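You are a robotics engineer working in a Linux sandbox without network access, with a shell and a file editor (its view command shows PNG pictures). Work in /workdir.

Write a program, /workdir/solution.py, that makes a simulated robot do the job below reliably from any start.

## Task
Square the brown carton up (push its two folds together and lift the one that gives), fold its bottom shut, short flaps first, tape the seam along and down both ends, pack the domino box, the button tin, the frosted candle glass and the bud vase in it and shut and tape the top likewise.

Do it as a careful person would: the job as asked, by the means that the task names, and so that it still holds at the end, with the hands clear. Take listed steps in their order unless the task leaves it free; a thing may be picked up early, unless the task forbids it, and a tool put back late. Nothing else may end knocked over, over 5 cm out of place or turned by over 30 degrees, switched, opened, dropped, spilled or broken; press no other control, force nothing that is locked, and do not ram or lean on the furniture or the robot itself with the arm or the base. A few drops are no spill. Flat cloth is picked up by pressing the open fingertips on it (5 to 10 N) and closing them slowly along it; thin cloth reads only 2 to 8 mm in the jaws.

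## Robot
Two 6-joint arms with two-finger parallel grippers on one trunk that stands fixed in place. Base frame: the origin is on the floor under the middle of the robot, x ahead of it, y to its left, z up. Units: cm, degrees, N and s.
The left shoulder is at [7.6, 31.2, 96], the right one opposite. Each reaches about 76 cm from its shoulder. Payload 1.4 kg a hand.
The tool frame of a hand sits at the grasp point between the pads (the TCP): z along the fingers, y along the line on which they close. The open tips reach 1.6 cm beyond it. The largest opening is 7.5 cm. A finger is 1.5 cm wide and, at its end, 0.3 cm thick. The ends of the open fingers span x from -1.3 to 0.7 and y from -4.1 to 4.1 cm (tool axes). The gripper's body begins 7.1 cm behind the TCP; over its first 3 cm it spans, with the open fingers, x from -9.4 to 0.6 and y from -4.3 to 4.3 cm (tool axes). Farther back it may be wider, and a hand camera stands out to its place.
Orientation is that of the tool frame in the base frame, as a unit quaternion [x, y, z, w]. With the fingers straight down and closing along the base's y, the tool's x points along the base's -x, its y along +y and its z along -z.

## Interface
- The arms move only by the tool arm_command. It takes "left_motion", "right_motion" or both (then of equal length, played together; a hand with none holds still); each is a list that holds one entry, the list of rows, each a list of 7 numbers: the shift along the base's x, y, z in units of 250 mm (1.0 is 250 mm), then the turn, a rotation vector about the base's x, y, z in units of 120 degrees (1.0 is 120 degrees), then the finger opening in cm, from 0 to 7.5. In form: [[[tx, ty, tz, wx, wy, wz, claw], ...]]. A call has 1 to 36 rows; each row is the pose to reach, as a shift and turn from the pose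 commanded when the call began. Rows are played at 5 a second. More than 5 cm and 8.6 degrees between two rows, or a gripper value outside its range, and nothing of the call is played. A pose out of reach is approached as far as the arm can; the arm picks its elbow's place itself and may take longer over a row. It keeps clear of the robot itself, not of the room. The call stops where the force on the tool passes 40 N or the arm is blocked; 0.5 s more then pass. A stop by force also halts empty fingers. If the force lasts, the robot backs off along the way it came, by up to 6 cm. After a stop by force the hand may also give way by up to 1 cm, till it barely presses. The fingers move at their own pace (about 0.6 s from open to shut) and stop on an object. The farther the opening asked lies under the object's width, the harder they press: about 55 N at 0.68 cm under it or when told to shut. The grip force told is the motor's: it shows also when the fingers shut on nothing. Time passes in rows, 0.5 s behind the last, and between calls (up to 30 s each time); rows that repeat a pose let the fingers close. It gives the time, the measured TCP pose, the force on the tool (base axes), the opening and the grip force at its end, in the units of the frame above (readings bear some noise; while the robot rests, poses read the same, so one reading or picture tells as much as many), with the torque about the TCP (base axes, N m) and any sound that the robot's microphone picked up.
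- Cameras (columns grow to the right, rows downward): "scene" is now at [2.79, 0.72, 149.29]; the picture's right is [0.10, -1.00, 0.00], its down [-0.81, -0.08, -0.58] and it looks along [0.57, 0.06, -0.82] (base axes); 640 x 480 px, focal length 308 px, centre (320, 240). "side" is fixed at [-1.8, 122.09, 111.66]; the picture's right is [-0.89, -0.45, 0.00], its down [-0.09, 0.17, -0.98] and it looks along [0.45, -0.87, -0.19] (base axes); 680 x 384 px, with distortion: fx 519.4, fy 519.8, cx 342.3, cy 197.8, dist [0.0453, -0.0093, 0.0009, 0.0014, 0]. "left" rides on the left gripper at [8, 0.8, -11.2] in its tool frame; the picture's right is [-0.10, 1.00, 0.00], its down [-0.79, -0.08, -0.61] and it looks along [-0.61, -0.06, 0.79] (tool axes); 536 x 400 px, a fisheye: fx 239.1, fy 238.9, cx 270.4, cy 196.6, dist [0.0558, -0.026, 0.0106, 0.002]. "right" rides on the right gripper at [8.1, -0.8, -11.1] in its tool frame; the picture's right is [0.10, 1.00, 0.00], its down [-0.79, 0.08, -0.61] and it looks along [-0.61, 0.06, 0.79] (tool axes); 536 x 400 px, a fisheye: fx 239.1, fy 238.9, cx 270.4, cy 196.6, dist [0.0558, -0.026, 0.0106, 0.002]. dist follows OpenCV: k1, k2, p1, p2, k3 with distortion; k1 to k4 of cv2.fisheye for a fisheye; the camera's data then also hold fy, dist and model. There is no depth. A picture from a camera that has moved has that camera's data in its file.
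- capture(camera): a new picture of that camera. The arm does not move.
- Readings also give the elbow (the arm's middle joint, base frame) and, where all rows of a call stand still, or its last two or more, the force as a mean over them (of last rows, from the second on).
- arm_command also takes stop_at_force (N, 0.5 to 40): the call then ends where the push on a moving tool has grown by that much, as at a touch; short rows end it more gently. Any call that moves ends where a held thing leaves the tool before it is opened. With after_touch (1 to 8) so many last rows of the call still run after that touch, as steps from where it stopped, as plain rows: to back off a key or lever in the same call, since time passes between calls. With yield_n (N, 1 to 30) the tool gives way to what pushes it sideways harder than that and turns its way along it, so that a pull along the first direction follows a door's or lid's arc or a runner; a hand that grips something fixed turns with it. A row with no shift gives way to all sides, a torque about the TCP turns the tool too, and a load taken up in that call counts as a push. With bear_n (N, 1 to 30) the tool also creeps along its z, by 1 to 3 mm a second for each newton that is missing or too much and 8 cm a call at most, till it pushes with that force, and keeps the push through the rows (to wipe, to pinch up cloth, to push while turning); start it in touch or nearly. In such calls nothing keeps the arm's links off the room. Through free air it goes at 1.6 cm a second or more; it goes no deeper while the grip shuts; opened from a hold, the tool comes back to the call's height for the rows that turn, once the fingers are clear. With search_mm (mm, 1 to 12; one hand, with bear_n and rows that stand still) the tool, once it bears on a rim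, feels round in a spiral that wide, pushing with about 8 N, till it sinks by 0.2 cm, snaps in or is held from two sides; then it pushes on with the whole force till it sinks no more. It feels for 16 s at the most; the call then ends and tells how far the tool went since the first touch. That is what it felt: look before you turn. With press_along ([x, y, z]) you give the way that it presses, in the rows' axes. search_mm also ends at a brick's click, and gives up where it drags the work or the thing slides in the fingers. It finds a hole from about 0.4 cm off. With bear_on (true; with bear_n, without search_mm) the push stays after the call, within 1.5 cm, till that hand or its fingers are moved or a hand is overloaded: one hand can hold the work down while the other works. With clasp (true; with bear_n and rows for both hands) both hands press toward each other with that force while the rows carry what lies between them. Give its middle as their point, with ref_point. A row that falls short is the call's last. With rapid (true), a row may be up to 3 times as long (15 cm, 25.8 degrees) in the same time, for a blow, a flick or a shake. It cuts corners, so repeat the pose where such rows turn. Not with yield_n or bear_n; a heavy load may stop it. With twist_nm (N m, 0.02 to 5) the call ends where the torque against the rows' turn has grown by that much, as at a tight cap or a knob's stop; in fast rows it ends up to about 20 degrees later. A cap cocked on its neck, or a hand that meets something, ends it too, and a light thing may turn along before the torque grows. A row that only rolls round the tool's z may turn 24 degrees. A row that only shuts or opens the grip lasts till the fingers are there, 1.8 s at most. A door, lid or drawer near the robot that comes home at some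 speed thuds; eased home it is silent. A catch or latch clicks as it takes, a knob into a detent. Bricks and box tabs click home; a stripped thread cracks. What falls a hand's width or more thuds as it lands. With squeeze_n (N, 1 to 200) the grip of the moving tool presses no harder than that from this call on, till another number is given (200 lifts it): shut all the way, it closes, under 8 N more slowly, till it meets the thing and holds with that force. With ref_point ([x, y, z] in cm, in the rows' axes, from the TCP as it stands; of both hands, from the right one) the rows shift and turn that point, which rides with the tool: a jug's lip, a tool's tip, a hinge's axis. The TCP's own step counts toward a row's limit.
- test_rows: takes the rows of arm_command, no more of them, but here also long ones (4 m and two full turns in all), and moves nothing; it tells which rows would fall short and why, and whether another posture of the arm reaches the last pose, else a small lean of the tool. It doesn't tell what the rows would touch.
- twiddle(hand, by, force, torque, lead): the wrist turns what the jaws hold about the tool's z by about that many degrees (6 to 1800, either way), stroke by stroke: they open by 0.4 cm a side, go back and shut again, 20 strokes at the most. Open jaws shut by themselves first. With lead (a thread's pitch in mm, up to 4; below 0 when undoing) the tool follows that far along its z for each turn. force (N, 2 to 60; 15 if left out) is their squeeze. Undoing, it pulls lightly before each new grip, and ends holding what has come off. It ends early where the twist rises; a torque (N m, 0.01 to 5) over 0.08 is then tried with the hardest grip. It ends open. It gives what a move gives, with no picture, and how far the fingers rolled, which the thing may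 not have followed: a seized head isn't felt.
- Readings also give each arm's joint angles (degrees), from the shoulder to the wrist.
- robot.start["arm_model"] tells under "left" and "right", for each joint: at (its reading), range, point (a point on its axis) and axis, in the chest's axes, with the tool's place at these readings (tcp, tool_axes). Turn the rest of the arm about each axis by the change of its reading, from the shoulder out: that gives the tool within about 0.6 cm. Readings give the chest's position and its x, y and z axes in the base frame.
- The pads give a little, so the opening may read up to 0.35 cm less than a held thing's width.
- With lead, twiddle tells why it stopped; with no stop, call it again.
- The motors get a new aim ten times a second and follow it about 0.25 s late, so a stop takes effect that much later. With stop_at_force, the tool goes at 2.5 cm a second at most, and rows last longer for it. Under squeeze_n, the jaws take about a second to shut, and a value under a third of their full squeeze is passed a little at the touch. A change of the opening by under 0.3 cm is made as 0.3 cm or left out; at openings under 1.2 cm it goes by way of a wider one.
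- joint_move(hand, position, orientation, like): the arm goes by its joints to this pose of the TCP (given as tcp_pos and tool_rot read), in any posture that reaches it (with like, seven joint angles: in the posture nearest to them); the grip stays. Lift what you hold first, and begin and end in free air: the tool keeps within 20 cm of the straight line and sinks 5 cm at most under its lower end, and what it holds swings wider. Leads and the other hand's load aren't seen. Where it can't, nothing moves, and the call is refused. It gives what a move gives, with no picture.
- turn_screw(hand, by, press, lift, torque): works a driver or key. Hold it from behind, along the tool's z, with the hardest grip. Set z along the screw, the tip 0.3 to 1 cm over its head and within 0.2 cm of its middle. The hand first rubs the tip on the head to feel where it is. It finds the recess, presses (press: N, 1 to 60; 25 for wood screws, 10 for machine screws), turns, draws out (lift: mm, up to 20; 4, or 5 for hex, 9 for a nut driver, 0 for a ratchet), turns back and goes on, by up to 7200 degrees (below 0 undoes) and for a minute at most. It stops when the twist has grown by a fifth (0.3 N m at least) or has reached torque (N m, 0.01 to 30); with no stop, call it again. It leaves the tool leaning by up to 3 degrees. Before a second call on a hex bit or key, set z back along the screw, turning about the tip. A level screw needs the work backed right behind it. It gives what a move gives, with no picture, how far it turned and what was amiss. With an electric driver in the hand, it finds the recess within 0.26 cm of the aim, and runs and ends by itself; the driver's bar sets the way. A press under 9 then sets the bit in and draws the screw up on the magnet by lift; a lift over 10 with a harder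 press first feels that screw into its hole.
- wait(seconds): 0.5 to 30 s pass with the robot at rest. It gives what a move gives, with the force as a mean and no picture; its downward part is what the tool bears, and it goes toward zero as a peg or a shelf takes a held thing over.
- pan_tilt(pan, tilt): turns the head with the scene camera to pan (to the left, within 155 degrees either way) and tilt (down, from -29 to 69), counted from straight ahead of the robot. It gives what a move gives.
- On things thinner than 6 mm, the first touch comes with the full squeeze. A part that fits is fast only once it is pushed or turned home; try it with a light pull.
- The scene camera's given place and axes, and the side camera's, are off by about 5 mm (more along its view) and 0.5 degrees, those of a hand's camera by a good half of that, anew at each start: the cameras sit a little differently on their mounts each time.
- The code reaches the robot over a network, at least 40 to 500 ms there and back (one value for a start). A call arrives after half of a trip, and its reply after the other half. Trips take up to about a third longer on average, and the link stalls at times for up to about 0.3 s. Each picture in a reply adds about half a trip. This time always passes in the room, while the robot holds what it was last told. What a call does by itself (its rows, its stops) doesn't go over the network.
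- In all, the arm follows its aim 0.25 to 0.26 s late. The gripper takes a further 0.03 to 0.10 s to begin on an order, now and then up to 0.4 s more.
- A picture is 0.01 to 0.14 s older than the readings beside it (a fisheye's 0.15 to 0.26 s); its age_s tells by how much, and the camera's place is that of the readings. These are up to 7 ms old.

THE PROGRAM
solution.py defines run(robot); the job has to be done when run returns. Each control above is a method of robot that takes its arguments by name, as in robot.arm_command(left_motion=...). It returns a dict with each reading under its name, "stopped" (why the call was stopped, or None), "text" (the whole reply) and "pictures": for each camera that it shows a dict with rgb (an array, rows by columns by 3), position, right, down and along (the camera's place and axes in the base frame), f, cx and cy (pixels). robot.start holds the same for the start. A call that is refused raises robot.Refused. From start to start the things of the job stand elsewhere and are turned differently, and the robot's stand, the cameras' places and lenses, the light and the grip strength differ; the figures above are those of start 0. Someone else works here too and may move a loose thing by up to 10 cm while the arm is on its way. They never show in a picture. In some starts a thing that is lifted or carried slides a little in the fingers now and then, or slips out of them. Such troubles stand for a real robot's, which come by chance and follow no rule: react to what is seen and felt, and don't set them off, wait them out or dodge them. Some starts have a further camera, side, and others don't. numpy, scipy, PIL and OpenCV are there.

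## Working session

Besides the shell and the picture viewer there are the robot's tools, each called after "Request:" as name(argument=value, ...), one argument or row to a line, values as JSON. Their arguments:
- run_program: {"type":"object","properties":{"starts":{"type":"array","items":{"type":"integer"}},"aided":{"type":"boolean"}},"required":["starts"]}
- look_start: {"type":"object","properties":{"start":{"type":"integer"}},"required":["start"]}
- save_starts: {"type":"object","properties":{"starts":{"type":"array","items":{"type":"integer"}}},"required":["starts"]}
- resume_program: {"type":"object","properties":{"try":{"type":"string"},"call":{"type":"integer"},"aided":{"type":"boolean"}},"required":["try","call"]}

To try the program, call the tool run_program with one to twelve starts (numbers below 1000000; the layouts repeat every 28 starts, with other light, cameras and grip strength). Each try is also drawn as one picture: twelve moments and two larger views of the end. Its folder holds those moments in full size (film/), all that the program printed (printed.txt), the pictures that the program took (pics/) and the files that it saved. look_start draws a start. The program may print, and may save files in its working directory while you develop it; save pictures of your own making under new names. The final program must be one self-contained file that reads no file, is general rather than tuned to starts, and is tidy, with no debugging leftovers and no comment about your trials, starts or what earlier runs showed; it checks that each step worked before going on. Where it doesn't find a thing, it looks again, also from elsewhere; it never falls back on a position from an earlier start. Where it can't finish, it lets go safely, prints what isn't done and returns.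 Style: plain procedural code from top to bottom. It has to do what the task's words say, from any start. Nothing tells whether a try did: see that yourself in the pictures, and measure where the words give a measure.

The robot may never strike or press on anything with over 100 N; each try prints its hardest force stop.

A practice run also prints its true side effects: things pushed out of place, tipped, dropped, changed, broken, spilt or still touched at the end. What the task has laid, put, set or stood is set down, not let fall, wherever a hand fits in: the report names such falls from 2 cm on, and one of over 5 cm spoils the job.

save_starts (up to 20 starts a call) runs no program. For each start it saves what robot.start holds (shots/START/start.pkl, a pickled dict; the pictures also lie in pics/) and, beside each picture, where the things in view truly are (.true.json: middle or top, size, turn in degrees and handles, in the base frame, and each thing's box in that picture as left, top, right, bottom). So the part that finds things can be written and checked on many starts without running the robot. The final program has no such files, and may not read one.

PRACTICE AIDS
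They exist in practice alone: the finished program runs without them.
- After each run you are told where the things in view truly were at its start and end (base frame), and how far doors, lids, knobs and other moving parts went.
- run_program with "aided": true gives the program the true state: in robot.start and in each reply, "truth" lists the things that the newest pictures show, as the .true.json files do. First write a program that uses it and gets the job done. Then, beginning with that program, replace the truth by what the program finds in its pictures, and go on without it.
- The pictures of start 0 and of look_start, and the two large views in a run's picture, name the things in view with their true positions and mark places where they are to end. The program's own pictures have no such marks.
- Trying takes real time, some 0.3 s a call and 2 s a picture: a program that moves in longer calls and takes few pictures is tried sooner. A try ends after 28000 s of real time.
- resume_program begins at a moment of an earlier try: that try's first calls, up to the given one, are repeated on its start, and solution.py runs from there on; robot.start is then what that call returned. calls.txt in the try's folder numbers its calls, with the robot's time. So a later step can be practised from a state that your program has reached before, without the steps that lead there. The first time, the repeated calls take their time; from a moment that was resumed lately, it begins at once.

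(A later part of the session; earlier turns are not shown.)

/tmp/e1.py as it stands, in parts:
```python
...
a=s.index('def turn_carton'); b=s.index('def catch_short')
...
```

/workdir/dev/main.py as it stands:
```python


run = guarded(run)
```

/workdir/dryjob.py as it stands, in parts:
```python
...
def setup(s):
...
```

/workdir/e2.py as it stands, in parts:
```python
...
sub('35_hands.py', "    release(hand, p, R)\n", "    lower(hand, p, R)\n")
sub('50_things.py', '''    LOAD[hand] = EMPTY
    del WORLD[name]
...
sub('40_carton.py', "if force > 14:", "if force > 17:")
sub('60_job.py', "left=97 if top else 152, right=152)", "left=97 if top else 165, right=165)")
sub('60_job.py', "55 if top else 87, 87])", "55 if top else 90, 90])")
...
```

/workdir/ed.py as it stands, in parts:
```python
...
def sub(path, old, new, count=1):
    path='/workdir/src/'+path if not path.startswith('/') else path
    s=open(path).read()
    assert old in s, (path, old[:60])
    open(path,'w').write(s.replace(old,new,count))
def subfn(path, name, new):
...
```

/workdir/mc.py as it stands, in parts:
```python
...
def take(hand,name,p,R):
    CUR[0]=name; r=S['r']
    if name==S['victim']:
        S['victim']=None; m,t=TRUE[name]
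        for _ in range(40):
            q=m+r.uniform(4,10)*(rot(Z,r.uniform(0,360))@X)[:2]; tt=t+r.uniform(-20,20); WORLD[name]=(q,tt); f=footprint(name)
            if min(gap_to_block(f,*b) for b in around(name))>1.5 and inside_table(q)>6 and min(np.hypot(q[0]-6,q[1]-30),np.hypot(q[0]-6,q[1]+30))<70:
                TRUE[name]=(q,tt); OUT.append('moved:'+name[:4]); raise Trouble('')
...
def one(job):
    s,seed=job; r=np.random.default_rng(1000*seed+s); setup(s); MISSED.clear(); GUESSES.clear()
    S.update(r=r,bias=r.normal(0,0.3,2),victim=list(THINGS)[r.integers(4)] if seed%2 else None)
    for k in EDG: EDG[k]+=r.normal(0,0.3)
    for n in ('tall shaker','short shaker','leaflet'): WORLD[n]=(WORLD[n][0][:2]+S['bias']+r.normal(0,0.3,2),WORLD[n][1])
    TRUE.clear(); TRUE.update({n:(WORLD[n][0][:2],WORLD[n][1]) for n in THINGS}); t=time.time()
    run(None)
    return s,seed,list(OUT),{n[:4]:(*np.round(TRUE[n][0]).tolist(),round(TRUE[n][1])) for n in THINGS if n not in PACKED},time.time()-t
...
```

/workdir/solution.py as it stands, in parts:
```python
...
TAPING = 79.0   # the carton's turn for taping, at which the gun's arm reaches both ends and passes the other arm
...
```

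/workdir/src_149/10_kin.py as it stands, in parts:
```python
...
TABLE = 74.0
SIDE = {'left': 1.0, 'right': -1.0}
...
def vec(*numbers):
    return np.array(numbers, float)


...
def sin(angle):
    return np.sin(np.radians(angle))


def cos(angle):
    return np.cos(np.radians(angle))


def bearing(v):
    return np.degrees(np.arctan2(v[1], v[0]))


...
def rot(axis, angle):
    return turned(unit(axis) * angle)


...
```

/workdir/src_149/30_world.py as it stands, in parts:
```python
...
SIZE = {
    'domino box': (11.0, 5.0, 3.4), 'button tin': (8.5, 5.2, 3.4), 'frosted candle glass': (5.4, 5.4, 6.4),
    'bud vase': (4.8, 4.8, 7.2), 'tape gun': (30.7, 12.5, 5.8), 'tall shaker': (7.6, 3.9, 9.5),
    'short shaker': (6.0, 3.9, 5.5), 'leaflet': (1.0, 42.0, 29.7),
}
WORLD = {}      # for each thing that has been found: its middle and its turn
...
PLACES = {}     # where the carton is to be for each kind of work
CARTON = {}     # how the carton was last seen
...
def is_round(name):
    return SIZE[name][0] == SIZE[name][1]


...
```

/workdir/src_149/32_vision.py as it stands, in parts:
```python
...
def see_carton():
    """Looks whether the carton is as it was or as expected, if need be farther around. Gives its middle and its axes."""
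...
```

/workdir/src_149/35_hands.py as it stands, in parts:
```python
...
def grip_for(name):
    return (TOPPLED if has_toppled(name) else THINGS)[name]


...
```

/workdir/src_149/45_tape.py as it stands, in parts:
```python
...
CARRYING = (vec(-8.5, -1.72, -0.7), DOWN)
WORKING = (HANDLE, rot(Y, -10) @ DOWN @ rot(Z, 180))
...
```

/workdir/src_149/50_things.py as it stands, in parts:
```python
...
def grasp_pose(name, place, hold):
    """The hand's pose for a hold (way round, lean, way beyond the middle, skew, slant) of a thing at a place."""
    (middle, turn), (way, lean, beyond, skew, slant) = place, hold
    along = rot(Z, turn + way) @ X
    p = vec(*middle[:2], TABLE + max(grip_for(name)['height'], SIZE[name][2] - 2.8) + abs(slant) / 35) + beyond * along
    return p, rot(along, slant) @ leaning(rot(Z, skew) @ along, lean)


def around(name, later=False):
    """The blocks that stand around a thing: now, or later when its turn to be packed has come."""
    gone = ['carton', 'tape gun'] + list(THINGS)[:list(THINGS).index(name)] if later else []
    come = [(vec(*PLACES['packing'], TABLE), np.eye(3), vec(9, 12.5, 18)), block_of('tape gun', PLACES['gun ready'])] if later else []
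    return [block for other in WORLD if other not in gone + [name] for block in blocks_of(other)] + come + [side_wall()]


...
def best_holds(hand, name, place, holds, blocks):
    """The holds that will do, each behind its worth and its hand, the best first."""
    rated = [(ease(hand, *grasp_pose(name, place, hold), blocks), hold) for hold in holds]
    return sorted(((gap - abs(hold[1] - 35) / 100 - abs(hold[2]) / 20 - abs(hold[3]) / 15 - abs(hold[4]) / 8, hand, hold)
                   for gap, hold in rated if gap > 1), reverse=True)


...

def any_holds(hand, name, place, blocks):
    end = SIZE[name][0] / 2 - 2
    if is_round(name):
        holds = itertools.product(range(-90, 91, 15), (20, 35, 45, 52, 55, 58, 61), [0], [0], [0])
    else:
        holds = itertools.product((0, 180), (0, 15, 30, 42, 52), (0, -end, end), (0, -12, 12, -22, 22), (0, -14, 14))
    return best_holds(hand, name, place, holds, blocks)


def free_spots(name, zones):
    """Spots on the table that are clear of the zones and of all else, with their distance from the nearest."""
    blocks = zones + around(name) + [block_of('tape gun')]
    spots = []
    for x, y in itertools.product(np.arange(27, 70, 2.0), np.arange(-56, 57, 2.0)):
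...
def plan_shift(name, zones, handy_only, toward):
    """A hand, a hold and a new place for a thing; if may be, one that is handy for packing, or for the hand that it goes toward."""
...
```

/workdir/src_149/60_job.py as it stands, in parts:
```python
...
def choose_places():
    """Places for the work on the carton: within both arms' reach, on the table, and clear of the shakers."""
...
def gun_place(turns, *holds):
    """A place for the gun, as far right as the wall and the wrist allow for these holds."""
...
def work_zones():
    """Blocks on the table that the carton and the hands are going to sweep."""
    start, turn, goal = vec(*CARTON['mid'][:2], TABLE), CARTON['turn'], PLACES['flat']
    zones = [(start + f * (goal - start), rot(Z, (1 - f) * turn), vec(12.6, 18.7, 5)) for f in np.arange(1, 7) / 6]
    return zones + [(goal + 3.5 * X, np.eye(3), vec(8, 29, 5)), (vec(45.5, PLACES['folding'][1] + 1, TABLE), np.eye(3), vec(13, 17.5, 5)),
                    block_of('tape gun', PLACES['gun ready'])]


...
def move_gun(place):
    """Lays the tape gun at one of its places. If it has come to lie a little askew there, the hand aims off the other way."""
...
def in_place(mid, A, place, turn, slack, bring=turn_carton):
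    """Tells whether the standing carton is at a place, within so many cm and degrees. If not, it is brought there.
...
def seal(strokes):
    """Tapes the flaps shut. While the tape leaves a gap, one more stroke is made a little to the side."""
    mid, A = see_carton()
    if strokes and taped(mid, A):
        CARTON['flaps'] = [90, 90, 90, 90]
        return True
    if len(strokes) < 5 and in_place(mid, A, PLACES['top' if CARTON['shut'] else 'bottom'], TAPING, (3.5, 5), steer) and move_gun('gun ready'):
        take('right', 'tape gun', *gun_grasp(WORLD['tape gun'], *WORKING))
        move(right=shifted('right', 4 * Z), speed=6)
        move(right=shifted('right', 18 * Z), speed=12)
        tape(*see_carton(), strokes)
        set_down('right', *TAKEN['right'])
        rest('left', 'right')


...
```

```bash
cd /workdir; export OMP_NUM_THREADS=1; cat > e_tmp.py <<'EOF'
from ed import *
f='50_things.py'
sub(f,'''    along = rot(Z, turn + way) @ X
    p = vec(*middle[:2], TABLE + max(grip_for(name)['height'], SIZE[name][2] - 2.8) + abs(slant) / 35) + beyond * along
''','''    along, camera_clear = rot(Z, turn + way) @ X, 2.7 + 8.4 * sin(lean) - 11.8 * cos(lean)
    p = vec(*middle[:2], TABLE + max(grip_for(name)['height'], SIZE[name][2] - 2.8, camera_clear) + abs(slant) / 35) + beyond * along
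''')
subfn(f,'any_holds','''def any_holds(hand, name, place, blocks):
    """The holds by which a hand can lift a thing. For a far one, the nearer arm stretches straight out, nearly level."""
    end, outward = SIZE[name][0] / 2 - 2, bearing(place[0][:2] - vec(6, 30 * SIDE[hand]))
    if is_round(name):
        usual = itertools.product(range(-90, 91, 15), (20, 35, 45, 52, 55, 58, 61), [0], [0], [0])
        stretched = itertools.product(outward + vec(-8, 0, 8), (58, 61, 64, 67), (0, -0.4, -0.8), [0], [0])
    else:
        usual, stretched = itertools.product((0, 180), (0, 15, 30, 42, 52), (0, -end, end), (0, -12, 12, -22, 22), (0, -14, 14)), []
    holds = best_holds(hand, name, place, usual, blocks)
    if holds or SIDE[hand] * place[0][1] < -1:
        return holds
    return sorted(best_holds(hand, name, place, stretched, blocks), key=lambda one: -one[2][2])[:1]
''')
EOF
python e_tmp.py; cat > t50.py <<'EOF'
exec(open('/workdir/mc.py').read().split("\nif __name__=='__main__':")[0])
setup(20); choose_places()
PLACES.update({'gun aside': gun_place([5], CARRYING), 'gun ready': gun_place(range(10, 60, 2), CARRYING, WORKING)})
CARTON.update(mid=PLACES['flat'],turn=0); see_carton(); WORLD['tape gun']=PLACES['gun aside']
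WORLD['button tin']=(vec(58,40),10)
for n in ('frosted candle glass','bud vase'):
  for x in (71.2,72,72.5,73,73.5,74,74.5):
    WORLD[n]=(vec(x,0.9),0); pl=plan_shift(n,work_zones(),True,None)
    _print(n[:5],x,[[(round(a[0],1),np.round(a[2],1).tolist()) for a in any_holds(h,n,WORLD[n],around(n))[:1]] for h in SIDE],pl and (pl[0],pl[2][0]))
  del WORLD[n]
EOF
./py t50.py | sed 's/np.float64//g'; ./py t41.py 150_start328 182_scene 186_left 188_left 192_scene
```

```text
frost 71.2 [[((1.8), [-15, 61, 0, 0, 0])], []] ('left', array([39., 18.]))
frost 72 [[((1.5), [-15.8, 64.0, 0.0, 0.0, 0.0])], []] ('left', array([39., 18.]))
frost 72.5 [[((1.5), [-23.6, 64.0, 0.0, 0.0, 0.0])], []] ('left', array([39., 18.]))
frost 73 [[((1.5), [-15.5, 67.0, 0.0, 0.0, 0.0])], []] ('left', array([39., 18.]))
frost 73.5 [[((0.9), [-23.3, 67.0, 0.0, 0.0, 0.0])], []] ('left', array([39., 18.]))
frost 74 [[((0.7), [-23.2, 67.0, -0.4, 0.0, 0.0])], []] ('left', array([39., 18.]))
frost 74.5 [[], []] None
bud v 71.2 [[(2.2, [-15, 61, 0, 0, 0])], [((0.9), [33.4, 64.0, 0.0, 0.0, 0.0])]] ('right', array([ 67., -42.]))
bud v 72 [[(2.2, [-15.8, 64.0, 0.0, 0.0, 0.0])], [((0.8), [25.1, 64.0, 0.0, 0.0, 0.0])]] ('left', array([39., 18.]))
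bud v 72.5 [[((2.2), [-23.6, 67.0, 0.0, 0.0, 0.0])], [((0.9), [32.9, 64.0, -0.8, 0.0, 0.0])]] ('right', array([ 67., -34.]))
bud v 73 [[((2.2), [-23.5, 67.0, 0.0, 0.0, 0.0])], []] ('left', array([39., 18.]))
bud v 73.5 [[((1.1), [-23.3, 67.0, 0.0, 0.0, 0.0])], []] ('left', array([39., 18.]))
bud v 74 [[((0.8), [-23.2, 67.0, -0.4, 0.0, 0.0])], []] ('left', array([39., 18.]))
bud v 74.5 [[], []] None
```

View /workdir/v/a.png

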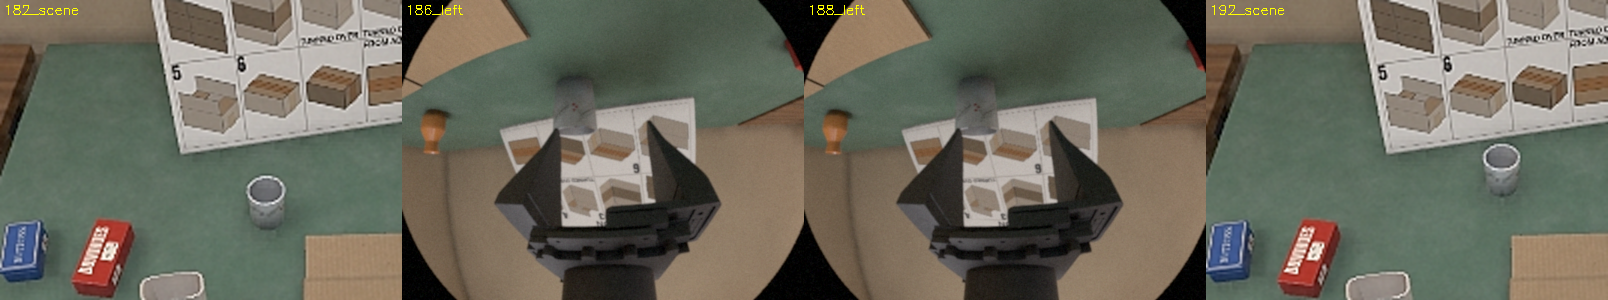

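```bash
cd /workdir; sed -i 's/SIDE\[hand\] \* place\[0\]\[1\] < -1:/SIDE[hand] * place[0][1] < 0:/' src/50_things.py; python build.py dev/main.py
```

```text
(no output)
```

Request:
run_program(
  starts=[328],
)

```text
start 328: the program ran to its end; ended at 1456 s after 696 calls; force stops 0; side effects: none; picture: runs/151_start328/film.png
truly, at the start (base frame, cm): brown carton middle [48.6, -13.8, 74.2], turned -81.0 degrees; domino box middle [56.6, 27.9, 75.7], turned -8.0 degrees; brown carton inside top [44.2, -14.5, 81.8], turned -81.0 degrees; button tin middle [58.5, 14.8, 75.7], turned -2.0 degrees; frosted candle glass middle [64.7, 5.1, 77.2], turned -133.0 degrees; bud vase middle [69.9, -25.3, 77.6], turned -152.0 degrees; brown carton front bottom flap middle [39.8, -15.2, 74.2], turned to 0.0 degrees (shut 90.0, open 0.0); brown carton left bottom flap middle [39.6, -11.7, 74.8], turned to 0.0 degrees (shut 90.0, open 0.0); brown carton back bottom flap middle [42.2, -30.0, 75.1], turned to 0.0 degrees (shut 90.0, open 0.0); short shaker middle [42.5, 30.0, 76.7], turned -101.0 degrees; brown carton left wall middle [48.0, -10.3, 74.8], turned to 2.0 degrees (shut 90.0, open 0.0); brown carton back wall middle [51.0, -28.6, 75.1], turned to 178.0 degrees (shut 90.0, open 0.0); brown carton left top flap middle [56.4, -9.0, 74.8], turned to 0.0 degrees (shut 90.0, open 0.0); brown carton front top flap middle [57.3, -12.4, 74.2], turned to 0.0 degrees (shut 90.0, open 0.0); brown carton back top flap middle [59.7, -27.2, 75.1], turned to 0.0 degrees (shut 90.0, open 0.0); tall shaker middle [46.5, 16.0, 78.7], turned -81.0 degrees
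truly, at the end (base frame, cm): brown carton middle [46.0, -11.3, 79.2], turned 168.0 degrees; domino box middle [50.4, 0.0, 76.3], turned -11.0 degrees; brown carton inside top [47.6, -3.8, 74.8], turned 168.0 degrees; button tin middle [49.4, -6.4, 76.3], turned -8.0 degrees; frosted candle glass middle [39.4, -5.1, 77.9], turned 38.0 degrees; bud vase middle [39.8, 2.6, 78.3], turned 10.0 degrees; short shaker middle [42.5, 30.0, 76.7], turned -101.0 degrees; red tape gun middle [52.6, -50.4, 76.9], turned 10.0 degrees; tall shaker middle [46.1, 16.7, 78.7], turned -84.0 degrees; brown carton front top flap middle [46.8, -7.6, 84.3], turned to 90.3 degrees (shut 90.0, open 0.0)
truly, parts that move: brown carton front bottom flap turns from 90 (shut) to 0 (open) degrees: 0 at the start, -5.6 to 90.4 on the way, 90 at the end; brown carton left bottom flap turns from 90 (shut) to 0 (open) degrees: 0 at the start, 0 to 171.3 on the way, 89.7 at the end; brown carton back bottom flap turns from 90 (shut) to 0 (open) degrees: 0 at the start, -9.6 to 90.4 on the way, 90 at the end; brown carton left wall turns from 90 (shut) to 0 (open) degrees: 2 at the start, 2 to 129.9 on the way, 88.4 at the end; brown carton back wall turns from 90 (shut) to 0 (open) degrees: 178 at the start, 50.1 to 178 on the way, 91.6 at the end; brown carton left top flap turns from 90 (shut) to 0 (open) degrees: 0 at the start, -5.7 to 137.4 on the way, 90 at the end; brown carton front top flap turns from 90 (shut) to 0 (open) degrees: 0 at the start, -10.6 to 90.3 on the way, 90.3 at the end; brown carton back top flap turns from 90 (shut) to 0 (open) degrees: 0 at the start, -1.2 to 90.3 on the way, 90.3 at the end
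```

```bash
cd /workdir; grep -aE "^(plan|draw|Trouble|The carton|Not done|width fro|hand sees fro)" runs/151_start328/log.txt | sed 's/np.float64//g' | cut -c1-170; cat mc1.txt | cut -c1-230
```

```text
plan button tin ('left', (180, 30, -2.25, 22, 14), (array([57., 40.]), (-168.90627698844216)))
plan button tin ('left', (180, 52, 0, 0, 0), (array([57., 40.]), (-168.90627698844216)))
plan frosted candle glass ('left', (0, 45, 0, 0, 0), (array([37., 20.]), (33.20108717570559)))
hand sees frosted candle glass 9.3 [ 0.5 -0.1  0. ] 0.0 [ 0.1 -0.1  0.2]
hand sees frosted candle glass 9.3 [ 0.6 -0.1  0. ] 0.0 [ 0.2 -0.1  0.3]
width frosted candle glass 51.0
hand sees frosted candle glass 6.6 [0.7 0.  0. ] 0.0 [ 0.3 -0.2  0.3]
hand sees frosted candle glass 6.4 [0.6 0.  0. ] 0.0 [ 0.3 -0.2  0.2]
width frosted candle glass 50.9
The carton is packed and taped shut.
11 7 r:bud  l:domi l:domi l:domi l:butt || moved:fros draw:fros draw:fros draw:fros draw:fros draw:fros draw:fros draw:fros draw:fros draw:fros draw:fros draw:fros FAIL Not done: packing the frosted candle gla {'fros': (58.0, -14.
18 19 r:fros l:domi || moved:bud  draw:bud  draw:bud  draw:bud  draw:bud  draw:bud  draw:bud  draw:bud  draw:bud  draw:bud  draw:bud  draw:bud  FAIL Not done: packing the bud vase, packing  {'bud ': (57.0, -12.0, 18), 'fros': (67.
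disturbed 2 / 280 moves 4.3 time 18.6
```

```bash
cd /workdir; export OMP_NUM_THREADS=1 OPENBLAS_NUM_THREADS=1; sed -n 155,163p runs/150_start328/calls.txt | tr '\n' ';'
python - <<'EOF'
s=open('mc.py').read()
s=s.replace("r.uniform(4,10)*(rot(Z,r.uniform(0,360))@X)","r.uniform(5,10)*(rot(Z,r.uniform(-70,70))@X)").replace("q[1]+30))<70","q[1]+30))<73.5")
open('mc2.py','w').write(s)
EOF
nohup nice -n 19 ./py mc2.py 31 47 > mc2.txt 2>&1 &
```

```text
155 298.1 s wait;156 299.6 s wait;157 300.0 s capture;158 301.6 s wait;159 302.1 s capture;160 307.2 s arm_command;161 310.5 s arm_command;162 311.0 s capture;163 312.7 s capture;
```

Request:
resume_program(
  try="150_start328",
  call=162,
)

```text
start 328: the program ran to its end; ended at 1624 s after 615 calls; force stops 0; side effects: none; picture: runs/152_start328/film.png
truly, at the start (base frame, cm): brown carton middle [48.6, -13.8, 74.2], turned -81.0 degrees; domino box middle [56.6, 27.9, 75.7], turned -8.0 degrees; brown carton inside top [44.2, -14.5, 81.8], turned -81.0 degrees; button tin middle [58.5, 14.8, 75.7], turned -2.0 degrees; frosted candle glass middle [64.7, 5.1, 77.2], turned -133.0 degrees; bud vase middle [69.9, -25.3, 77.6], turned -152.0 degrees; brown carton front bottom flap middle [39.8, -15.2, 74.2], turned to 0.0 degrees (shut 90.0, open 0.0); brown carton left bottom flap middle [39.6, -11.7, 74.8], turned to 0.0 degrees (shut 90.0, open 0.0); brown carton back bottom flap middle [42.2, -30.0, 75.1], turned to 0.0 degrees (shut 90.0, open 0.0); short shaker middle [42.5, 30.0, 76.7], turned -101.0 degrees; brown carton left wall middle [48.0, -10.3, 74.8], turned to 2.0 degrees (shut 90.0, open 0.0); brown carton back wall middle [51.0, -28.6, 75.1], turned to 178.0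 degrees (shut 90.0, open 0.0); brown carton left top flap middle [56.4, -9.0, 74.8], turned to 0.0 degrees (shut 90.0, open 0.0); brown carton front top flap middle [57.3, -12.4, 74.2], turned to 0.0 degrees (shut 90.0, open 0.0); brown carton back top flap middle [59.7, -27.2, 75.1], turned to 0.0 degrees (shut 90.0, open 0.0); tall shaker middle [46.5, 16.0, 78.7], turned -81.0 degrees
truly, at the end (base frame, cm): brown carton middle [46.2, -10.5, 79.2], turned 169.0 degrees; domino box middle [50.5, 0.9, 76.3], turned -8.0 degrees; brown carton inside top [47.6, -3.0, 74.8], turned 169.0 degrees; button tin middle [48.7, -5.5, 76.3], turned -6.0 degrees; frosted candle glass middle [39.8, -3.9, 77.9], turned 63.0 degrees; bud vase middle [42.2, 3.0, 78.3], turned 8.0 degrees; short shaker middle [42.5, 30.0, 76.7], turned -101.0 degrees; red tape gun middle [48.2, -55.7, 76.9], turned 3.0 degrees; tall shaker middle [46.2, 16.6, 78.7], turned -83.0 degrees; brown carton front top flap middle [46.9, -6.7, 84.3], turned to 90.3 degrees (shut 90.0, open 0.0)
truly, parts that move: brown carton front bottom flap turns from 90 (shut) to 0 (open) degrees: 0 at the start, -6 to 90.4 on the way, 90 at the end; brown carton left bottom flap turns from 90 (shut) to 0 (open) degrees: 0 at the start, 0 to 169.9 on the way, 89.7 at the end; brown carton back bottom flap turns from 90 (shut) to 0 (open) degrees: 0 at the start, -7.8 to 90.4 on the way, 90 at the end; brown carton left wall turns from 90 (shut) to 0 (open) degrees: 2 at the start, 2 to 128.8 on the way, 88.3 at the end; brown carton back wall turns from 90 (shut) to 0 (open) degrees: 178 at the start, 51.2 to 178 on the way, 91.7 at the end; brown carton left top flap turns from 90 (shut) to 0 (open) degrees: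 0 at the start, -5.7 to 138.6 on the way, 90 at the end; brown carton front top flap turns from 90 (shut) to 0 (open) degrees: 0 at the start, -15.9 to 90.3 on the way, 90.3 at the end; brown carton back top flap turns from 90 (shut) to 0 (open) degrees: 0 at the start, -1.6 to 90.3 on the way, 90.3 at the end
```

```bash
cd /workdir; grep -aE "^(plan|draw|Trouble|The carton|Not done|width fro|hand sees fro)" runs/152*/log.txt | sed 's/np.float64//g' | cut -c1-170; cat mc2.txt | cut -c1-230
```

```text
plan frosted candle glass ('left', ((-23.814650422047414), 67, 0, 0, 0), (array([37., 20.]), (57.015737597753)))
hand sees frosted candle glass 6.4 [ 0.3 -0.1  0. ] 0.0 [0.  0.  0.1]
hand sees frosted candle glass 5.8 [0.4 0.  0. ] 0.0 [0.1 0.2 0.1]
width frosted candle glass 53.0
hand sees frosted candle glass 6.2 [0.7 0.  0. ] 0.0 [ 0.3 -0.2  0.3]
hand sees frosted candle glass 6.1 [ 0.6 -0.1  0. ] 0.0 [ 0.3 -0.3  0.2]
width frosted candle glass 50.5
The carton is packed and taped shut.
```

```bash
cd /workdir; python build.py final; for i in $(seq 56); do pgrep -f mc2.py >/dev/null || break; sleep 10; done; cat mc2.txt | sed -E 's/(draw:[a-z ]{4} )\1+/\1.. /g' | cut -c1-230
```

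```text
(no output)
```

```bash
cd /workdir; while pgrep -f "python.* mc2.py" >/dev/null; do sleep 10; done; cat mc2.txt | sed -E 's/(draw:[a-z ]{4} )\1+/\1.. /g' | cut -c1-230
```

```text
10 35 r:fros l:domi r:bud  draw:butt || moved:butt draw:butt .. FAIL Not done: packing the button tin, packin {'butt': (72.0, -2.0, -111), 'bud ': (67.0, -19.0, -2), 'fros': (67.0, -33.0, 1)}
12 43 l:butt l:domi || moved:bud  draw:bud  .. FAIL Not done: packing the bud vase, packing  {'bud ': (76.0, -7.0, -8), 'fros': (71.0, -24.0, 0)}
13 43 l:domi l:butt || moved:fros draw:fros .. FAIL Not done: packing the frosted candle gla {'fros': (74.0, -4.0, -9)}
disturbed 3 / 224 moves 4.41 time 17.3
```

```bash
cd /workdir; cat > e_tmp.py <<'EOF'
from ed import *
sub('60_job.py',"""    if len(strokes) < 5 and in_place(mid, A, PLACES['top' if CARTON['shut'] else 'bottom'], TAPING, (3.5, 5), steer) and move_gun('gun ready'):
""","""    place = PLACES['top' if CARTON['shut'] else 'bottom']
    if len(strokes) < 5 and in_place(mid, A, place, TAPING, (3.5, 5), steer) and move_gun('gun ready'):
""")
EOF
python e_tmp.py; python build.py final; python unused.py solution.py; cp -r src src_153; cp solution.py final_153.py; grep -nE "print\(|open\(|truth|pickle|start [0-9]|run [0-9]" solution.py; head -16 solution.py
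```

```text
unused def run
long lines [(463, 140), (531, 138), (618, 138), (1534, 137), (1766, 138)]
1491:def footprint(name):
1607:            if min(gap_to_block(footprint(name) + vec(*way, 0), *block) for block in blocks) < 0.9:
1810:    in_the_way = [name for name in THINGS if min(gap_to_block(footprint(name), *zone) for zone in zones) < 0.6]
1981:            print('Trouble:', trouble)
2011:    print('Not done: ' + ', '.join(undone) if undone else 'The carton is packed and taped shut.')
"""Makes up a flat carton, tapes its bottom, packs four things in it, and shuts and tapes its top.

Lengths are in cm, angles in degrees, forces in N. A pose is (place, axes) or (place, axes, opening).
"""
import itertools

import cv2
import numpy as np
from scipy import ndimage, optimize
from scipy.spatial.transform import Rotation

X, Y, Z = np.eye(3)
TABLE = 74.0
SIDE = {'left': 1.0, 'right': -1.0}
OTHER = {'left': 'right', 'right': 'left'}
DOWN = np.diag([-1.0, 1.0, -1.0])
```

Request:
run_program(
  starts=[336,337,338,339,340,341,342,345,347,348,349,350],
)

```text
start 336: the program ran to its end; ended at 1262 s after 665 calls; force stops 0; side effects: none; picture: runs/153_start336/film.png
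truly, at the start (base frame, cm): brown carton middle [51.7, 3.0, 74.2], turned -109.0 degrees; domino box middle [59.1, 27.3, 75.7], turned 164.0 degrees; brown carton inside top [47.5, 4.4, 81.8], turned -109.0 degrees; button tin middle [66.0, 39.7, 75.7], turned -44.0 degrees; frosted candle glass middle [42.8, -30.8, 77.2], turned -21.0 degrees; bud vase middle [64.6, -17.7, 77.6], turned -165.0 degrees; brown carton right bottom flap middle [37.7, -11.8, 74.4], turned to -0.0 degrees (shut 90.0, open 0.0); brown carton back bottom flap middle [38.5, -8.4, 75.1], turned to 0.0 degrees (shut 90.0, open 0.0); brown carton back wall middle [46.9, -11.2, 75.1], turned to 178.0 degrees (shut 90.0, open 0.0); brown carton front bottom flap middle [43.3, 5.8, 74.2], turned to 0.0 degrees (shut 90.0, open 0.0); short shaker middle [42.5, 35.0, 76.7], turned -101.0 degrees; brown carton back top flap middle [55.3, -14.1, 75.1], turned to 0.0 degrees (shut 90.0, open 0.0); brown carton left bottom flap middle [44.8, 9.0, 74.8], turned to 0.0 degrees (shut 90.0, open 0.0); brown carton left wall middle [52.9, 6.3, 74.8], turned to 2.0 degrees (shut 90.0, open 0.0); brown carton front top flap middle [60.2, 0.1, 74.2], turned to 0.0 degrees (shut 90.0, open 0.0); tall shaker middle [46.5, 21.0, 78.7], turned -81.0 degrees
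truly, at the end (base frame, cm): brown carton middle [43.2, -6.2, 79.2], turned 167.0 degrees; domino box middle [47.7, 5.0, 76.3], turned 165.0 degrees; brown carton inside top [44.9, 1.3, 74.8], turned 167.0 degrees; button tin middle [45.8, -2.1, 76.3], turned -13.0 degrees; frosted candle glass middle [35.9, -0.7, 77.9], turned 110.0 degrees; bud vase middle [37.4, 7.8, 78.3], turned -59.0 degrees; short shaker middle [42.5, 35.0, 76.7], turned -101.0 degrees; tall shaker middle [46.5, 21.0, 78.7], turned -81.0 degrees; red tape gun middle [54.4, -45.2, 76.9], turned 7.0 degrees
truly, parts that move: brown carton right bottom flap turns from 90 (shut) to 0 (open) degrees: -0 at the start, -0 to 160 on the way, 89.7 at the end; brown carton back bottom flap turns from 90 (shut) to 0 (open) degrees: 0 at the start, -6.9 to 90.4 on the way, 90 at the end; brown carton back wall turns from 90 (shut) to 0 (open) degrees: 178 at the start, 51 to 178 on the way, 91.3 at the end; brown carton front bottom flap turns from 90 (shut) to 0 (open) degrees: 0 at the start, -8.2 to 90.3 on the way, 90 at the end; brown carton back top flap turns from 90 (shut) to 0 (open) degrees: 0 at the start, -0.5 to 90.3 on the way, 90.3 at the end; brown carton left bottom flap turns from 90 (shut) to 0 (open) degrees: 0 at the start, 0 to 170.8 on the way, 89.7 at the end; brown carton left wall turns from 90 (shut) to 0 (open) degrees: 2 at the start, 2 to 129 on the way, 88.7 at the end; brown carton front top flap turns from 90 (shut) to 0 (open) degrees: 0 at the start, -10.8 to 90.3 on the way, 90.3 at the end
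The carton is packed and taped shut.

start 337: the program ran to its end; ended at 1409 s after 762 calls; force stops 0; side effects: none; picture: runs/153_start337/film.png
truly, at the start (base frame, cm): brown carton middle [33.3, 4.8, 74.2], turned -94.0 degrees; domino box middle [46.7, 23.7, 75.7], turned 36.0 degrees; brown carton inside top [28.9, 5.1, 81.8], turned -94.0 degrees; button tin middle [60.7, 35.5, 75.7], turned -139.0 degrees; frosted candle glass middle [56.8, -15.4, 77.2], turned 36.0 degrees; bud vase middle [49.5, -27.3, 77.6], turned 168.0 degrees; tall shaker middle [31.5, 26.0, 78.7], turned -81.0 degrees; brown carton back wall middle [32.4, -10.2, 75.1], turned to 178.0 degrees (shut 90.0, open 0.0); brown carton back bottom flap middle [23.5, -9.6, 75.1], turned to 0.0 degrees (shut 90.0, open 0.0); brown carton back top flap middle [41.3, -10.7, 75.1], turned to 0.0 degrees (shut 90.0, open 0.0); brown carton left wall middle [33.5, 8.3, 74.8], turned to 2.0 degrees (shut 90.0, open 0.0); short shaker middle [27.5, 40.0, 76.7], turned -101.0 degrees; brown carton left bottom flap middle [25.1, 8.8, 74.8], turned to 0.0 degrees (shut 90.0, open 0.0); brown carton left top flap middle [42.0, 7.8, 74.8], turned to 0.0 degrees (shut 90.0, open 0.0); brown carton front bottom flap middle [24.4, 5.4, 74.2], turned to 0.0 degrees (shut 90.0, open 0.0); brown carton front top flap middle [42.2, 4.3, 74.2], turned to 0.0 degrees (shut 90.0, open 0.0)
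truly, at the end (base frame, cm): brown carton middle [41.2, -5.4, 79.2], turned 167.0 degrees; domino box middle [45.9, 5.9, 76.3], turned -13.0 degrees; brown carton inside top [43.0, 2.1, 74.8], turned 167.0 degrees; button tin middle [43.7, -1.4, 76.3], turned 170.0 degrees; frosted candle glass middle [34.6, 1.0, 77.9], turned 116.0 degrees; bud vase middle [35.5, 8.5, 78.3], turned -165.0 degrees; short shaker middle [27.5, 40.0, 76.7], turned -101.0 degrees; tall shaker middle [31.5, 26.0, 78.7], turned -81.0 degrees; red tape gun middle [40.1, -40.9, 76.9], turned 5.0 degrees; brown carton back top flap middle [43.5, 5.9, 84.3], turned to 90.3 degrees (shut 90.0, open 0.0); brown carton back wall middle [44.4, 9.6, 79.2], turned to 91.4 degrees (shut 90.0, open 0.0); brown carton right top flap middle [35.6, 3.9, 83.9], turned to 90.0 degrees (shut 90.0, open 0.0)
truly, parts that move: brown carton back wall turns from 90 (shut) to 0 (open) degrees: 178 at the start, 54.4 to 178 on the way, 91.4 at the end; brown carton back bottom flap turns from 90 (shut) to 0 (open) degrees: 0 at the start, -6.6 to 90.4 on the way, 90 at the end; brown carton back top flap turns from 90 (shut) to 0 (open) degrees: 0 at the start, -1.3 to 90.3 on the way, 90.3 at the end; brown carton left wall turns from 90 (shut) to 0 (open) degrees: 2 at the start, 2 to 125.6 on the way, 88.6 at the end; brown carton left bottom flap turns from 90 (shut) to 0 (open) degrees: 0 at the start, 0 to 169.2 on the way, 89.7 at the end; brown carton left top flap turns from 90 (shut) to 0 (open) degrees: 0 at the start, -5.4 to 137.9 on the way, 90 at the end; brown carton front bottom flap turns from 90 (shut) to 0 (open) degrees: 0 at the start, -6.1 to 90.3 on the way, 90 at the end; brown carton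 front top flap turns from 90 (shut) to 0 (open) degrees: 0 at the start, -10.6 to 90.3 on the way, 90.3 at the end
Trouble: the frosted candle glass is not where it was
Trouble: stopped in row 10 (right hand): the held thing left the tool; the commanded pose is now the measured one
Trouble: the tape gun is not where it was
The carton is packed and taped shut.

start 338: the program ran to its end; ended at 1185 s after 679 calls; force stops 0; side effects: none; picture: runs/153_start338/film.png
truly, at the start (base frame, cm): brown carton middle [45.9, 0.6, 74.2], turned -94.0 degrees; domino box middle [76.9, 38.0, 75.7], turned -177.0 degrees; brown carton inside top [41.4, 0.9, 81.8], turned -94.0 degrees; button tin middle [66.2, 24.9, 75.7], turned 152.0 degrees; frosted candle glass middle [71.4, -9.8, 77.2], turned 155.0 degrees; bud vase middle [73.3, -26.9, 77.6], turned -66.0 degrees; short shaker middle [42.5, 40.0, 76.7], turned -101.0 degrees; brown carton right bottom flap middle [36.0, -17.3, 74.4], turned to -0.0 degrees (shut 90.0, open 0.0); red tape gun middle [54.9, -40.8, 76.9], turned 6.0 degrees; tall shaker middle [46.5, 26.0, 78.7], turned -81.0 degrees; brown carton back bottom flap middle [35.9, -13.7, 75.1], turned to 0.0 degrees (shut 90.0, open 0.0); brown carton back wall middle [44.7, -14.4, 75.1], turned to 178.0 degrees (shut 90.0, open 0.0)
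truly, at the end (base frame, cm): brown carton middle [43.9, -5.0, 79.2], turned 170.0 degrees; domino box middle [47.8, 5.9, 76.3], turned 170.0 degrees; brown carton inside top [45.2, 2.5, 74.8], turned 170.0 degrees; button tin middle [46.3, -0.8, 76.3], turned 171.0 degrees; frosted candle glass middle [37.1, 0.9, 77.9], turned -87.0 degrees; bud vase middle [37.8, 8.6, 78.3], turned 95.0 degrees; short shaker middle [42.5, 40.0, 76.7], turned -101.0 degrees; tall shaker middle [46.5, 26.0, 78.7], turned -81.0 degrees; red tape gun middle [54.3, -40.7, 76.9], turned 7.0 degrees; brown carton back top flap middle [45.6, 6.4, 84.3], turned to 90.3 degrees (shut 90.0, open 0.0); brown carton back wall middle [46.2, 10.2, 79.2], turned to 91.3 degrees (shut 90.0, open 0.0); brown carton right top flap middle [37.8, 3.9, 83.9], turned to 90.0 degrees (shut 90.0, open 0.0)
truly, parts that move: brown carton right bottom flap turns from 90 (shut) to 0 (open) degrees: -0 at the start, -0 to 159.4 on the way, 89.7 at the end; brown carton back bottom flap turns from 90 (shut) to 0 (open) degrees: 0 at the start, -8 to 90.3 on the way, 90 at the end; brown carton back wall turns from 90 (shut) to 0 (open) degrees: 178 at the start, 53.5 to 178 on the way, 91.3 at the end; brown carton left bottom flap turns from 90 (shut) to 0 (open) degrees: 0 at the start, 0 to 170.5 on the way, 89.7 at the end; brown carton left wall turns from 90 (shut) to 0 (open) degrees: 2 at the start, 2 to 126.5 on the way, 88.7 at the end; brown carton front bottom flap turns from 90 (shut) to 0 (open) degrees: 0 at the start, -5.9 to 90.3 on the way, 90 at the end; brown carton left top flap turns from 90 (shut) to 0 (open) degrees: 0 at the start, -5.6 to 138.6 on the way, 90 at the end; brown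 carton front top flap turns from 90 (shut) to 0 (open) degrees: 0 at the start, -9.5 to 90.3 on the way, 90.3 at the end
Trouble: stopped in row 1 (right hand): the held thing left the tool; the commanded pose is now the measured one
The carton is packed and taped shut.

start 339: the program ran to its end; ended at 1293 s after 676 calls; force stops 0; side effects: none; picture: runs/153_start339/film.png
truly, at the start (base frame, cm): brown carton middle [34.5, 5.5, 74.2], turned -90.0 degrees; domino box middle [55.8, 20.7, 75.7], turned -171.0 degrees; brown carton inside top [30.0, 5.5, 81.8], turned -90.0 degrees; button tin middle [54.7, 30.5, 75.7], turned 125.0 degrees; frosted candle glass middle [54.8, -4.5, 77.2], turned -79.0 degrees; bud vase middle [51.6, -26.7, 77.6], turned -38.0 degrees; brown carton back wall middle [34.5, -9.5, 75.1], turned to 178.0 degrees (shut 90.0, open 0.0); brown carton back bottom flap middle [25.6, -9.5, 75.1], turned to 0.0 degrees (shut 90.0, open 0.0); brown carton back top flap middle [43.4, -9.5, 75.1], turned to 0.0 degrees (shut 90.0, open 0.0); short shaker middle [27.5, 40.0, 76.7], turned -101.0 degrees; brown carton front bottom flap middle [25.6, 5.5, 74.2], turned to 0.0 degrees (shut 90.0, open 0.0); brown carton left wall middle [34.5, 9.0, 74.8], turned to 2.0 degrees (shut 90.0, open 0.0); brown carton left bottom flap middle [26.0, 9.0, 74.8], turned to 0.0 degrees (shut 90.0, open 0.0); brown carton front top flap middle [43.4, 5.5, 74.2], turned to 0.0 degrees (shut 90.0, open 0.0); brown carton left top flap middle [43.0, 9.0, 74.8], turned to 0.0 degrees (shut 90.0, open 0.0); tall shaker middle [31.5, 26.0, 78.7], turned -81.0 degrees
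truly, at the end (base frame, cm): brown carton middle [41.5, -6.0, 79.2], turned 167.0 degrees; domino box middle [45.7, 4.7, 76.3], turned 168.0 degrees; brown carton inside top [43.3, 1.4, 74.8], turned 167.0 degrees; button tin middle [43.5, -2.3, 76.3], turned 173.0 degrees; frosted candle glass middle [34.9, 0.3, 77.9], turned -88.0 degrees; bud vase middle [35.9, 8.3, 78.3], turned 42.0 degrees; short shaker middle [27.5, 40.0, 76.7], turned -101.0 degrees; tall shaker middle [31.5, 26.0, 78.7], turned -81.0 degrees; red tape gun middle [41.4, -41.5, 76.9], turned 7.0 degrees; brown carton back top flap middle [43.8, 5.3, 84.3], turned to 90.3 degrees (shut 90.0, open 0.0); brown carton back wall middle [44.7, 9.0, 79.2], turned to 91.4 degrees (shut 90.0, open 0.0); brown carton right top flap middle [36.0, 3.3, 83.9], turned to 90.0 degrees (shut 90.0, open 0.0)
truly, parts that move: brown carton back wall turns from 90 (shut) to 0 (open) degrees: 178 at the start, 53.8 to 178 on the way, 91.4 at the end; brown carton back bottom flap turns from 90 (shut) to 0 (open) degrees: 0 at the start, -5.8 to 90.4 on the way, 90 at the end; brown carton back top flap turns from 90 (shut) to 0 (open) degrees: 0 at the start, -1.4 to 90.3 on the way, 90.3 at the end; brown carton front bottom flap turns from 90 (shut) to 0 (open) degrees: 0 at the start, -6 to 90.3 on the way, 90 at the end; brown carton left wall turns from 90 (shut) to 0 (open) degrees: 2 at the start, 2 to 126.2 on the way, 88.6 at the end; brown carton left bottom flap turns from 90 (shut) to 0 (open) degrees: 0 at the start, 0 to 167.3 on the way, 89.7 at the end; brown carton front top flap turns from 90 (shut) to 0 (open) degrees: 0 at the start, -9.6 to 90.3 on the way, 90.3 at the end; brown carton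 left top flap turns from 90 (shut) to 0 (open) degrees: 0 at the start, -5.7 to 137.9 on the way, 90 at the end
Trouble: stopped in row 1 (right hand): the held thing left the tool; the commanded pose is now the measured one
The carton is packed and taped shut.

start 340: the program ran to its end; ended at 1556 s after 745 calls; force stops 0; side effects: none; picture: runs/153_start340/film.png
truly, at the start (base frame, cm): brown carton middle [30.2, -5.4, 74.2], turned -66.0 degrees; domino box middle [64.3, 27.1, 75.7], turned 155.0 degrees; brown carton inside top [26.2, -7.2, 81.8], turned -66.0 degrees; button tin middle [54.3, 15.8, 75.7], turned -42.0 degrees; frosted candle glass middle [53.7, -10.8, 77.2], turned -112.0 degrees; bud vase middle [56.2, -21.0, 77.6], turned 88.0 degrees; short shaker middle [27.5, 40.0, 76.7], turned -101.0 degrees; brown carton back wall middle [36.4, -19.1, 75.1], turned to 178.0 degrees (shut 90.0, open 0.0); brown carton back bottom flap middle [28.3, -22.7, 75.1], turned to 0.0 degrees (shut 90.0, open 0.0); brown carton front bottom flap middle [22.1, -9.0, 74.2], turned to 0.0 degrees (shut 90.0, open 0.0); brown carton left bottom flap middle [21.0, -5.7, 74.8], turned to 0.0 degrees (shut 90.0, open 0.0); brown carton left wall middle [28.8, -2.2, 74.8], turned to 2.0 degrees (shut 90.0, open 0.0); tall shaker middle [31.5, 26.0, 78.7], turned -81.0 degrees; brown carton back top flap middle [44.5, -15.4, 75.1], turned to 0.0 degrees (shut 90.0, open 0.0); brown carton front top flap middle [38.3, -1.8, 74.2], turned to 0.0 degrees (shut 90.0, open 0.0); brown carton right top flap middle [45.6, -18.8, 74.4], turned to -0.0 degrees (shut 90.0, open 0.0)
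truly, at the end (base frame, cm): brown carton middle [41.3, -5.8, 79.2], turned 168.0 degrees; domino box middle [46.0, 5.7, 76.3], turned 170.0 degrees; brown carton inside top [42.9, 1.7, 74.8], turned 168.0 degrees; button tin middle [43.8, -1.6, 76.3], turned -11.0 degrees; frosted candle glass middle [34.9, 0.3, 77.9], turned -34.0 degrees; bud vase middle [35.3, 7.7, 78.3], turned 123.0 degrees; short shaker middle [27.5, 40.0, 76.7], turned -101.0 degrees; tall shaker middle [31.5, 26.0, 78.7], turned -81.0 degrees; red tape gun middle [40.0, -40.9, 76.9], turned 6.0 degrees; brown carton back top flap middle [43.4, 5.6, 84.3], turned to 90.3 degrees (shut 90.0, open 0.0); brown carton back wall middle [44.2, 9.3, 79.2], turned to 91.5 degrees (shut 90.0, open 0.0); brown carton right top flap middle [35.6, 3.4, 83.9], turned to 90.0 degrees (shut 90.0, open 0.0)
truly, parts that move: brown carton back wall turns from 90 (shut) to 0 (open) degrees: 178 at the start, 53.9 to 178 on the way, 91.5 at the end; brown carton back bottom flap turns from 90 (shut) to 0 (open) degrees: 0 at the start, -7 to 90.4 on the way, 90 at the end; brown carton front bottom flap turns from 90 (shut) to 0 (open) degrees: 0 at the start, -6.4 to 90.4 on the way, 90 at the end; brown carton left bottom flap turns from 90 (shut) to 0 (open) degrees: 0 at the start, 0 to 170.6 on the way, 89.7 at the end; brown carton left wall turns from 90 (shut) to 0 (open) degrees: 2 at the start, 2 to 126.1 on the way, 88.5 at the end; brown carton back top flap turns from 90 (shut) to 0 (open) degrees: 0 at the start, -0.9 to 90.3 on the way, 90.3 at the end; brown carton front top flap turns from 90 (shut) to 0 (open) degrees: 0 at the start, -7.8 to 90.3 on the way, 90.3 at the end; brown carton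 right top flap turns from 90 (shut) to 0 (open) degrees: -0 at the start, -2.3 to 112 on the way, 90 at the end
Trouble: stopped in row 1 (left hand): the held thing left the tool; the commanded pose is now the measured one
The carton is packed and taped shut.

start 341: the program ran to its end; ended at 1166 s after 671 calls; force stops 0; side effects: none; picture: runs/153_start341/film.png
truly, at the start (base frame, cm): brown carton middle [40.0, 0.5, 74.2], turned -64.0 degrees; domino box middle [59.5, 24.2, 75.7], turned 39.0 degrees; brown carton inside top [35.9, -1.4, 81.8], turned -64.0 degrees; button tin middle [51.2, 42.5, 75.7], turned -45.0 degrees; frosted candle glass middle [64.0, 0.1, 77.2], turned 93.0 degrees; bud vase middle [61.6, -25.0, 77.6], turned 88.0 degrees; tall shaker middle [41.5, 26.0, 78.7], turned -81.0 degrees; brown carton left wall middle [38.4, 3.7, 74.8], turned to 2.0 degrees (shut 90.0, open 0.0); brown carton left bottom flap middle [30.8, 0.0, 74.8], turned to 0.0 degrees (shut 90.0, open 0.0); brown carton left top flap middle [46.1, 7.4, 74.8], turned to 0.0 degrees (shut 90.0, open 0.0); red tape gun middle [49.9, -40.8, 76.9], turned 6.0 degrees; brown carton front bottom flap middle [31.9, -3.3, 74.2], turned to 0.0 degrees (shut 90.0, open 0.0); brown carton front top flap middle [48.0, 4.4, 74.2], turned to 0.0 degrees (shut 90.0, open 0.0); short shaker middle [37.5, 40.0, 76.7], turned -101.0 degrees; brown carton right bottom flap middle [40.3, -19.8, 74.4], turned to -0.0 degrees (shut 90.0, open 0.0); brown carton back bottom flap middle [38.5, -16.8, 75.1], turned to 0.0 degrees (shut 90.0, open 0.0)
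truly, at the end (base frame, cm): brown carton middle [42.0, -6.1, 79.2], turned 167.0 degrees; domino box middle [46.8, 4.4, 76.3], turned -13.0 degrees; brown carton inside top [43.7, 1.4, 74.8], turned 167.0 degrees; button tin middle [44.3, -2.3, 76.3], turned -9.0 degrees; frosted candle glass middle [35.3, 0.3, 77.9], turned -136.0 degrees; bud vase middle [36.2, 8.2, 78.3], turned -99.0 degrees; short shaker middle [37.5, 40.0, 76.7], turned -101.0 degrees; tall shaker middle [41.5, 26.0, 78.7], turned -81.0 degrees; red tape gun middle [49.3, -41.5, 76.9], turned 8.0 degrees; brown carton back top flap middle [44.2, 5.3, 84.3], turned to 90.3 degrees (shut 90.0, open 0.0)
truly, parts that move: brown carton left wall turns from 90 (shut) to 0 (open) degrees: 2 at the start, 2 to 124.6 on the way, 88.6 at the end; brown carton left bottom flap turns from 90 (shut) to 0 (open) degrees: 0 at the start, 0 to 166.2 on the way, 89.7 at the end; brown carton left top flap turns from 90 (shut) to 0 (open) degrees: 0 at the start, -5.4 to 138.6 on the way, 90 at the end; brown carton front bottom flap turns from 90 (shut) to 0 (open) degrees: 0 at the start, -6.3 to 90.3 on the way, 90 at the end; brown carton front top flap turns from 90 (shut) to 0 (open) degrees: 0 at the start, -10.6 to 90.3 on the way, 90.3 at the end; brown carton right bottom flap turns from 90 (shut) to 0 (open) degrees: -0 at the start, -0 to 163.3 on the way, 89.8 at the end; brown carton back bottom flap turns from 90 (shut) to 0 (open) degrees: 0 at the start, -6 to 90.3 on the way, 90 at the end; brown carton back top flap turns from 90 (shut) to 0 (open) degrees: 0 at the start, 0 to 90.3 on the way, 90.3 at the end
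Trouble: the bud vase is not where it was
Trouble: stopped in row 5 (right hand): the held thing left the tool; the commanded pose is now the measured one
The carton is packed and taped shut.

start 342: the program ran to its end; ended at 1323 s after 667 calls; force stops 0; side effects: none; picture: runs/153_start342/film.png
truly, at the start (base frame, cm): brown carton middle [46.4, -4.3, 74.2], turned -82.0 degrees; domino box middle [64.8, 27.9, 75.7], turned 166.0 degrees; brown carton inside top [42.0, -4.9, 81.8], turned -82.0 degrees; button tin middle [64.5, 39.4, 75.7], turned 34.0 degrees; frosted candle glass middle [64.4, 0.4, 77.2], turned -70.0 degrees; bud vase middle [70.5, -11.4, 77.6], turned -121.0 degrees; brown carton front bottom flap middle [37.6, -5.6, 74.2], turned to 0.0 degrees (shut 90.0, open 0.0); brown carton left bottom flap middle [37.5, -2.0, 74.8], turned to 0.0 degrees (shut 90.0, open 0.0); brown carton back bottom flap middle [39.8, -20.4, 75.1], turned to 0.0 degrees (shut 90.0, open 0.0); brown carton left wall middle [45.9, -0.8, 74.8], turned to 2.0 degrees (shut 90.0, open 0.0); brown carton back wall middle [48.6, -19.1, 75.1], turned to 178.0 degrees (shut 90.0, open 0.0); short shaker middle [42.5, 40.0, 76.7], turned -101.0 degrees; brown carton left top flap middle [54.3, 0.4, 74.8], turned to 0.0 degrees (shut 90.0, open 0.0); brown carton front top flap middle [55.2, -3.0, 74.2], turned to 0.0 degrees (shut 90.0, open 0.0); brown carton back top flap middle [57.4, -17.8, 75.1], turned to 0.0 degrees (shut 90.0, open 0.0); tall shaker middle [46.5, 26.0, 78.7], turned -81.0 degrees
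truly, at the end (base frame, cm): brown carton middle [43.1, -4.8, 79.2], turned 170.0 degrees; domino box middle [47.3, 6.3, 76.3], turned 171.0 degrees; brown carton inside top [44.4, 2.8, 74.8], turned 170.0 degrees; button tin middle [45.8, -0.8, 76.3], turned -9.0 degrees; frosted candle glass middle [36.4, 1.2, 77.9], turned 46.0 degrees; bud vase middle [36.8, 8.3, 78.3], turned 34.0 degrees; short shaker middle [42.5, 40.0, 76.7], turned -101.0 degrees; tall shaker middle [46.5, 26.0, 78.7], turned -81.0 degrees; red tape gun middle [54.4, -40.7, 76.9], turned 7.0 degrees; brown carton back top flap middle [44.7, 6.7, 84.3], turned to 90.3 degrees (shut 90.0, open 0.0); brown carton back wall middle [45.4, 10.4, 79.2], turned to 91.3 degrees (shut 90.0, open 0.0); brown carton right top flap middle [37.0, 4.1, 83.9], turned to 90.0 degrees (shut 90.0, open 0.0)
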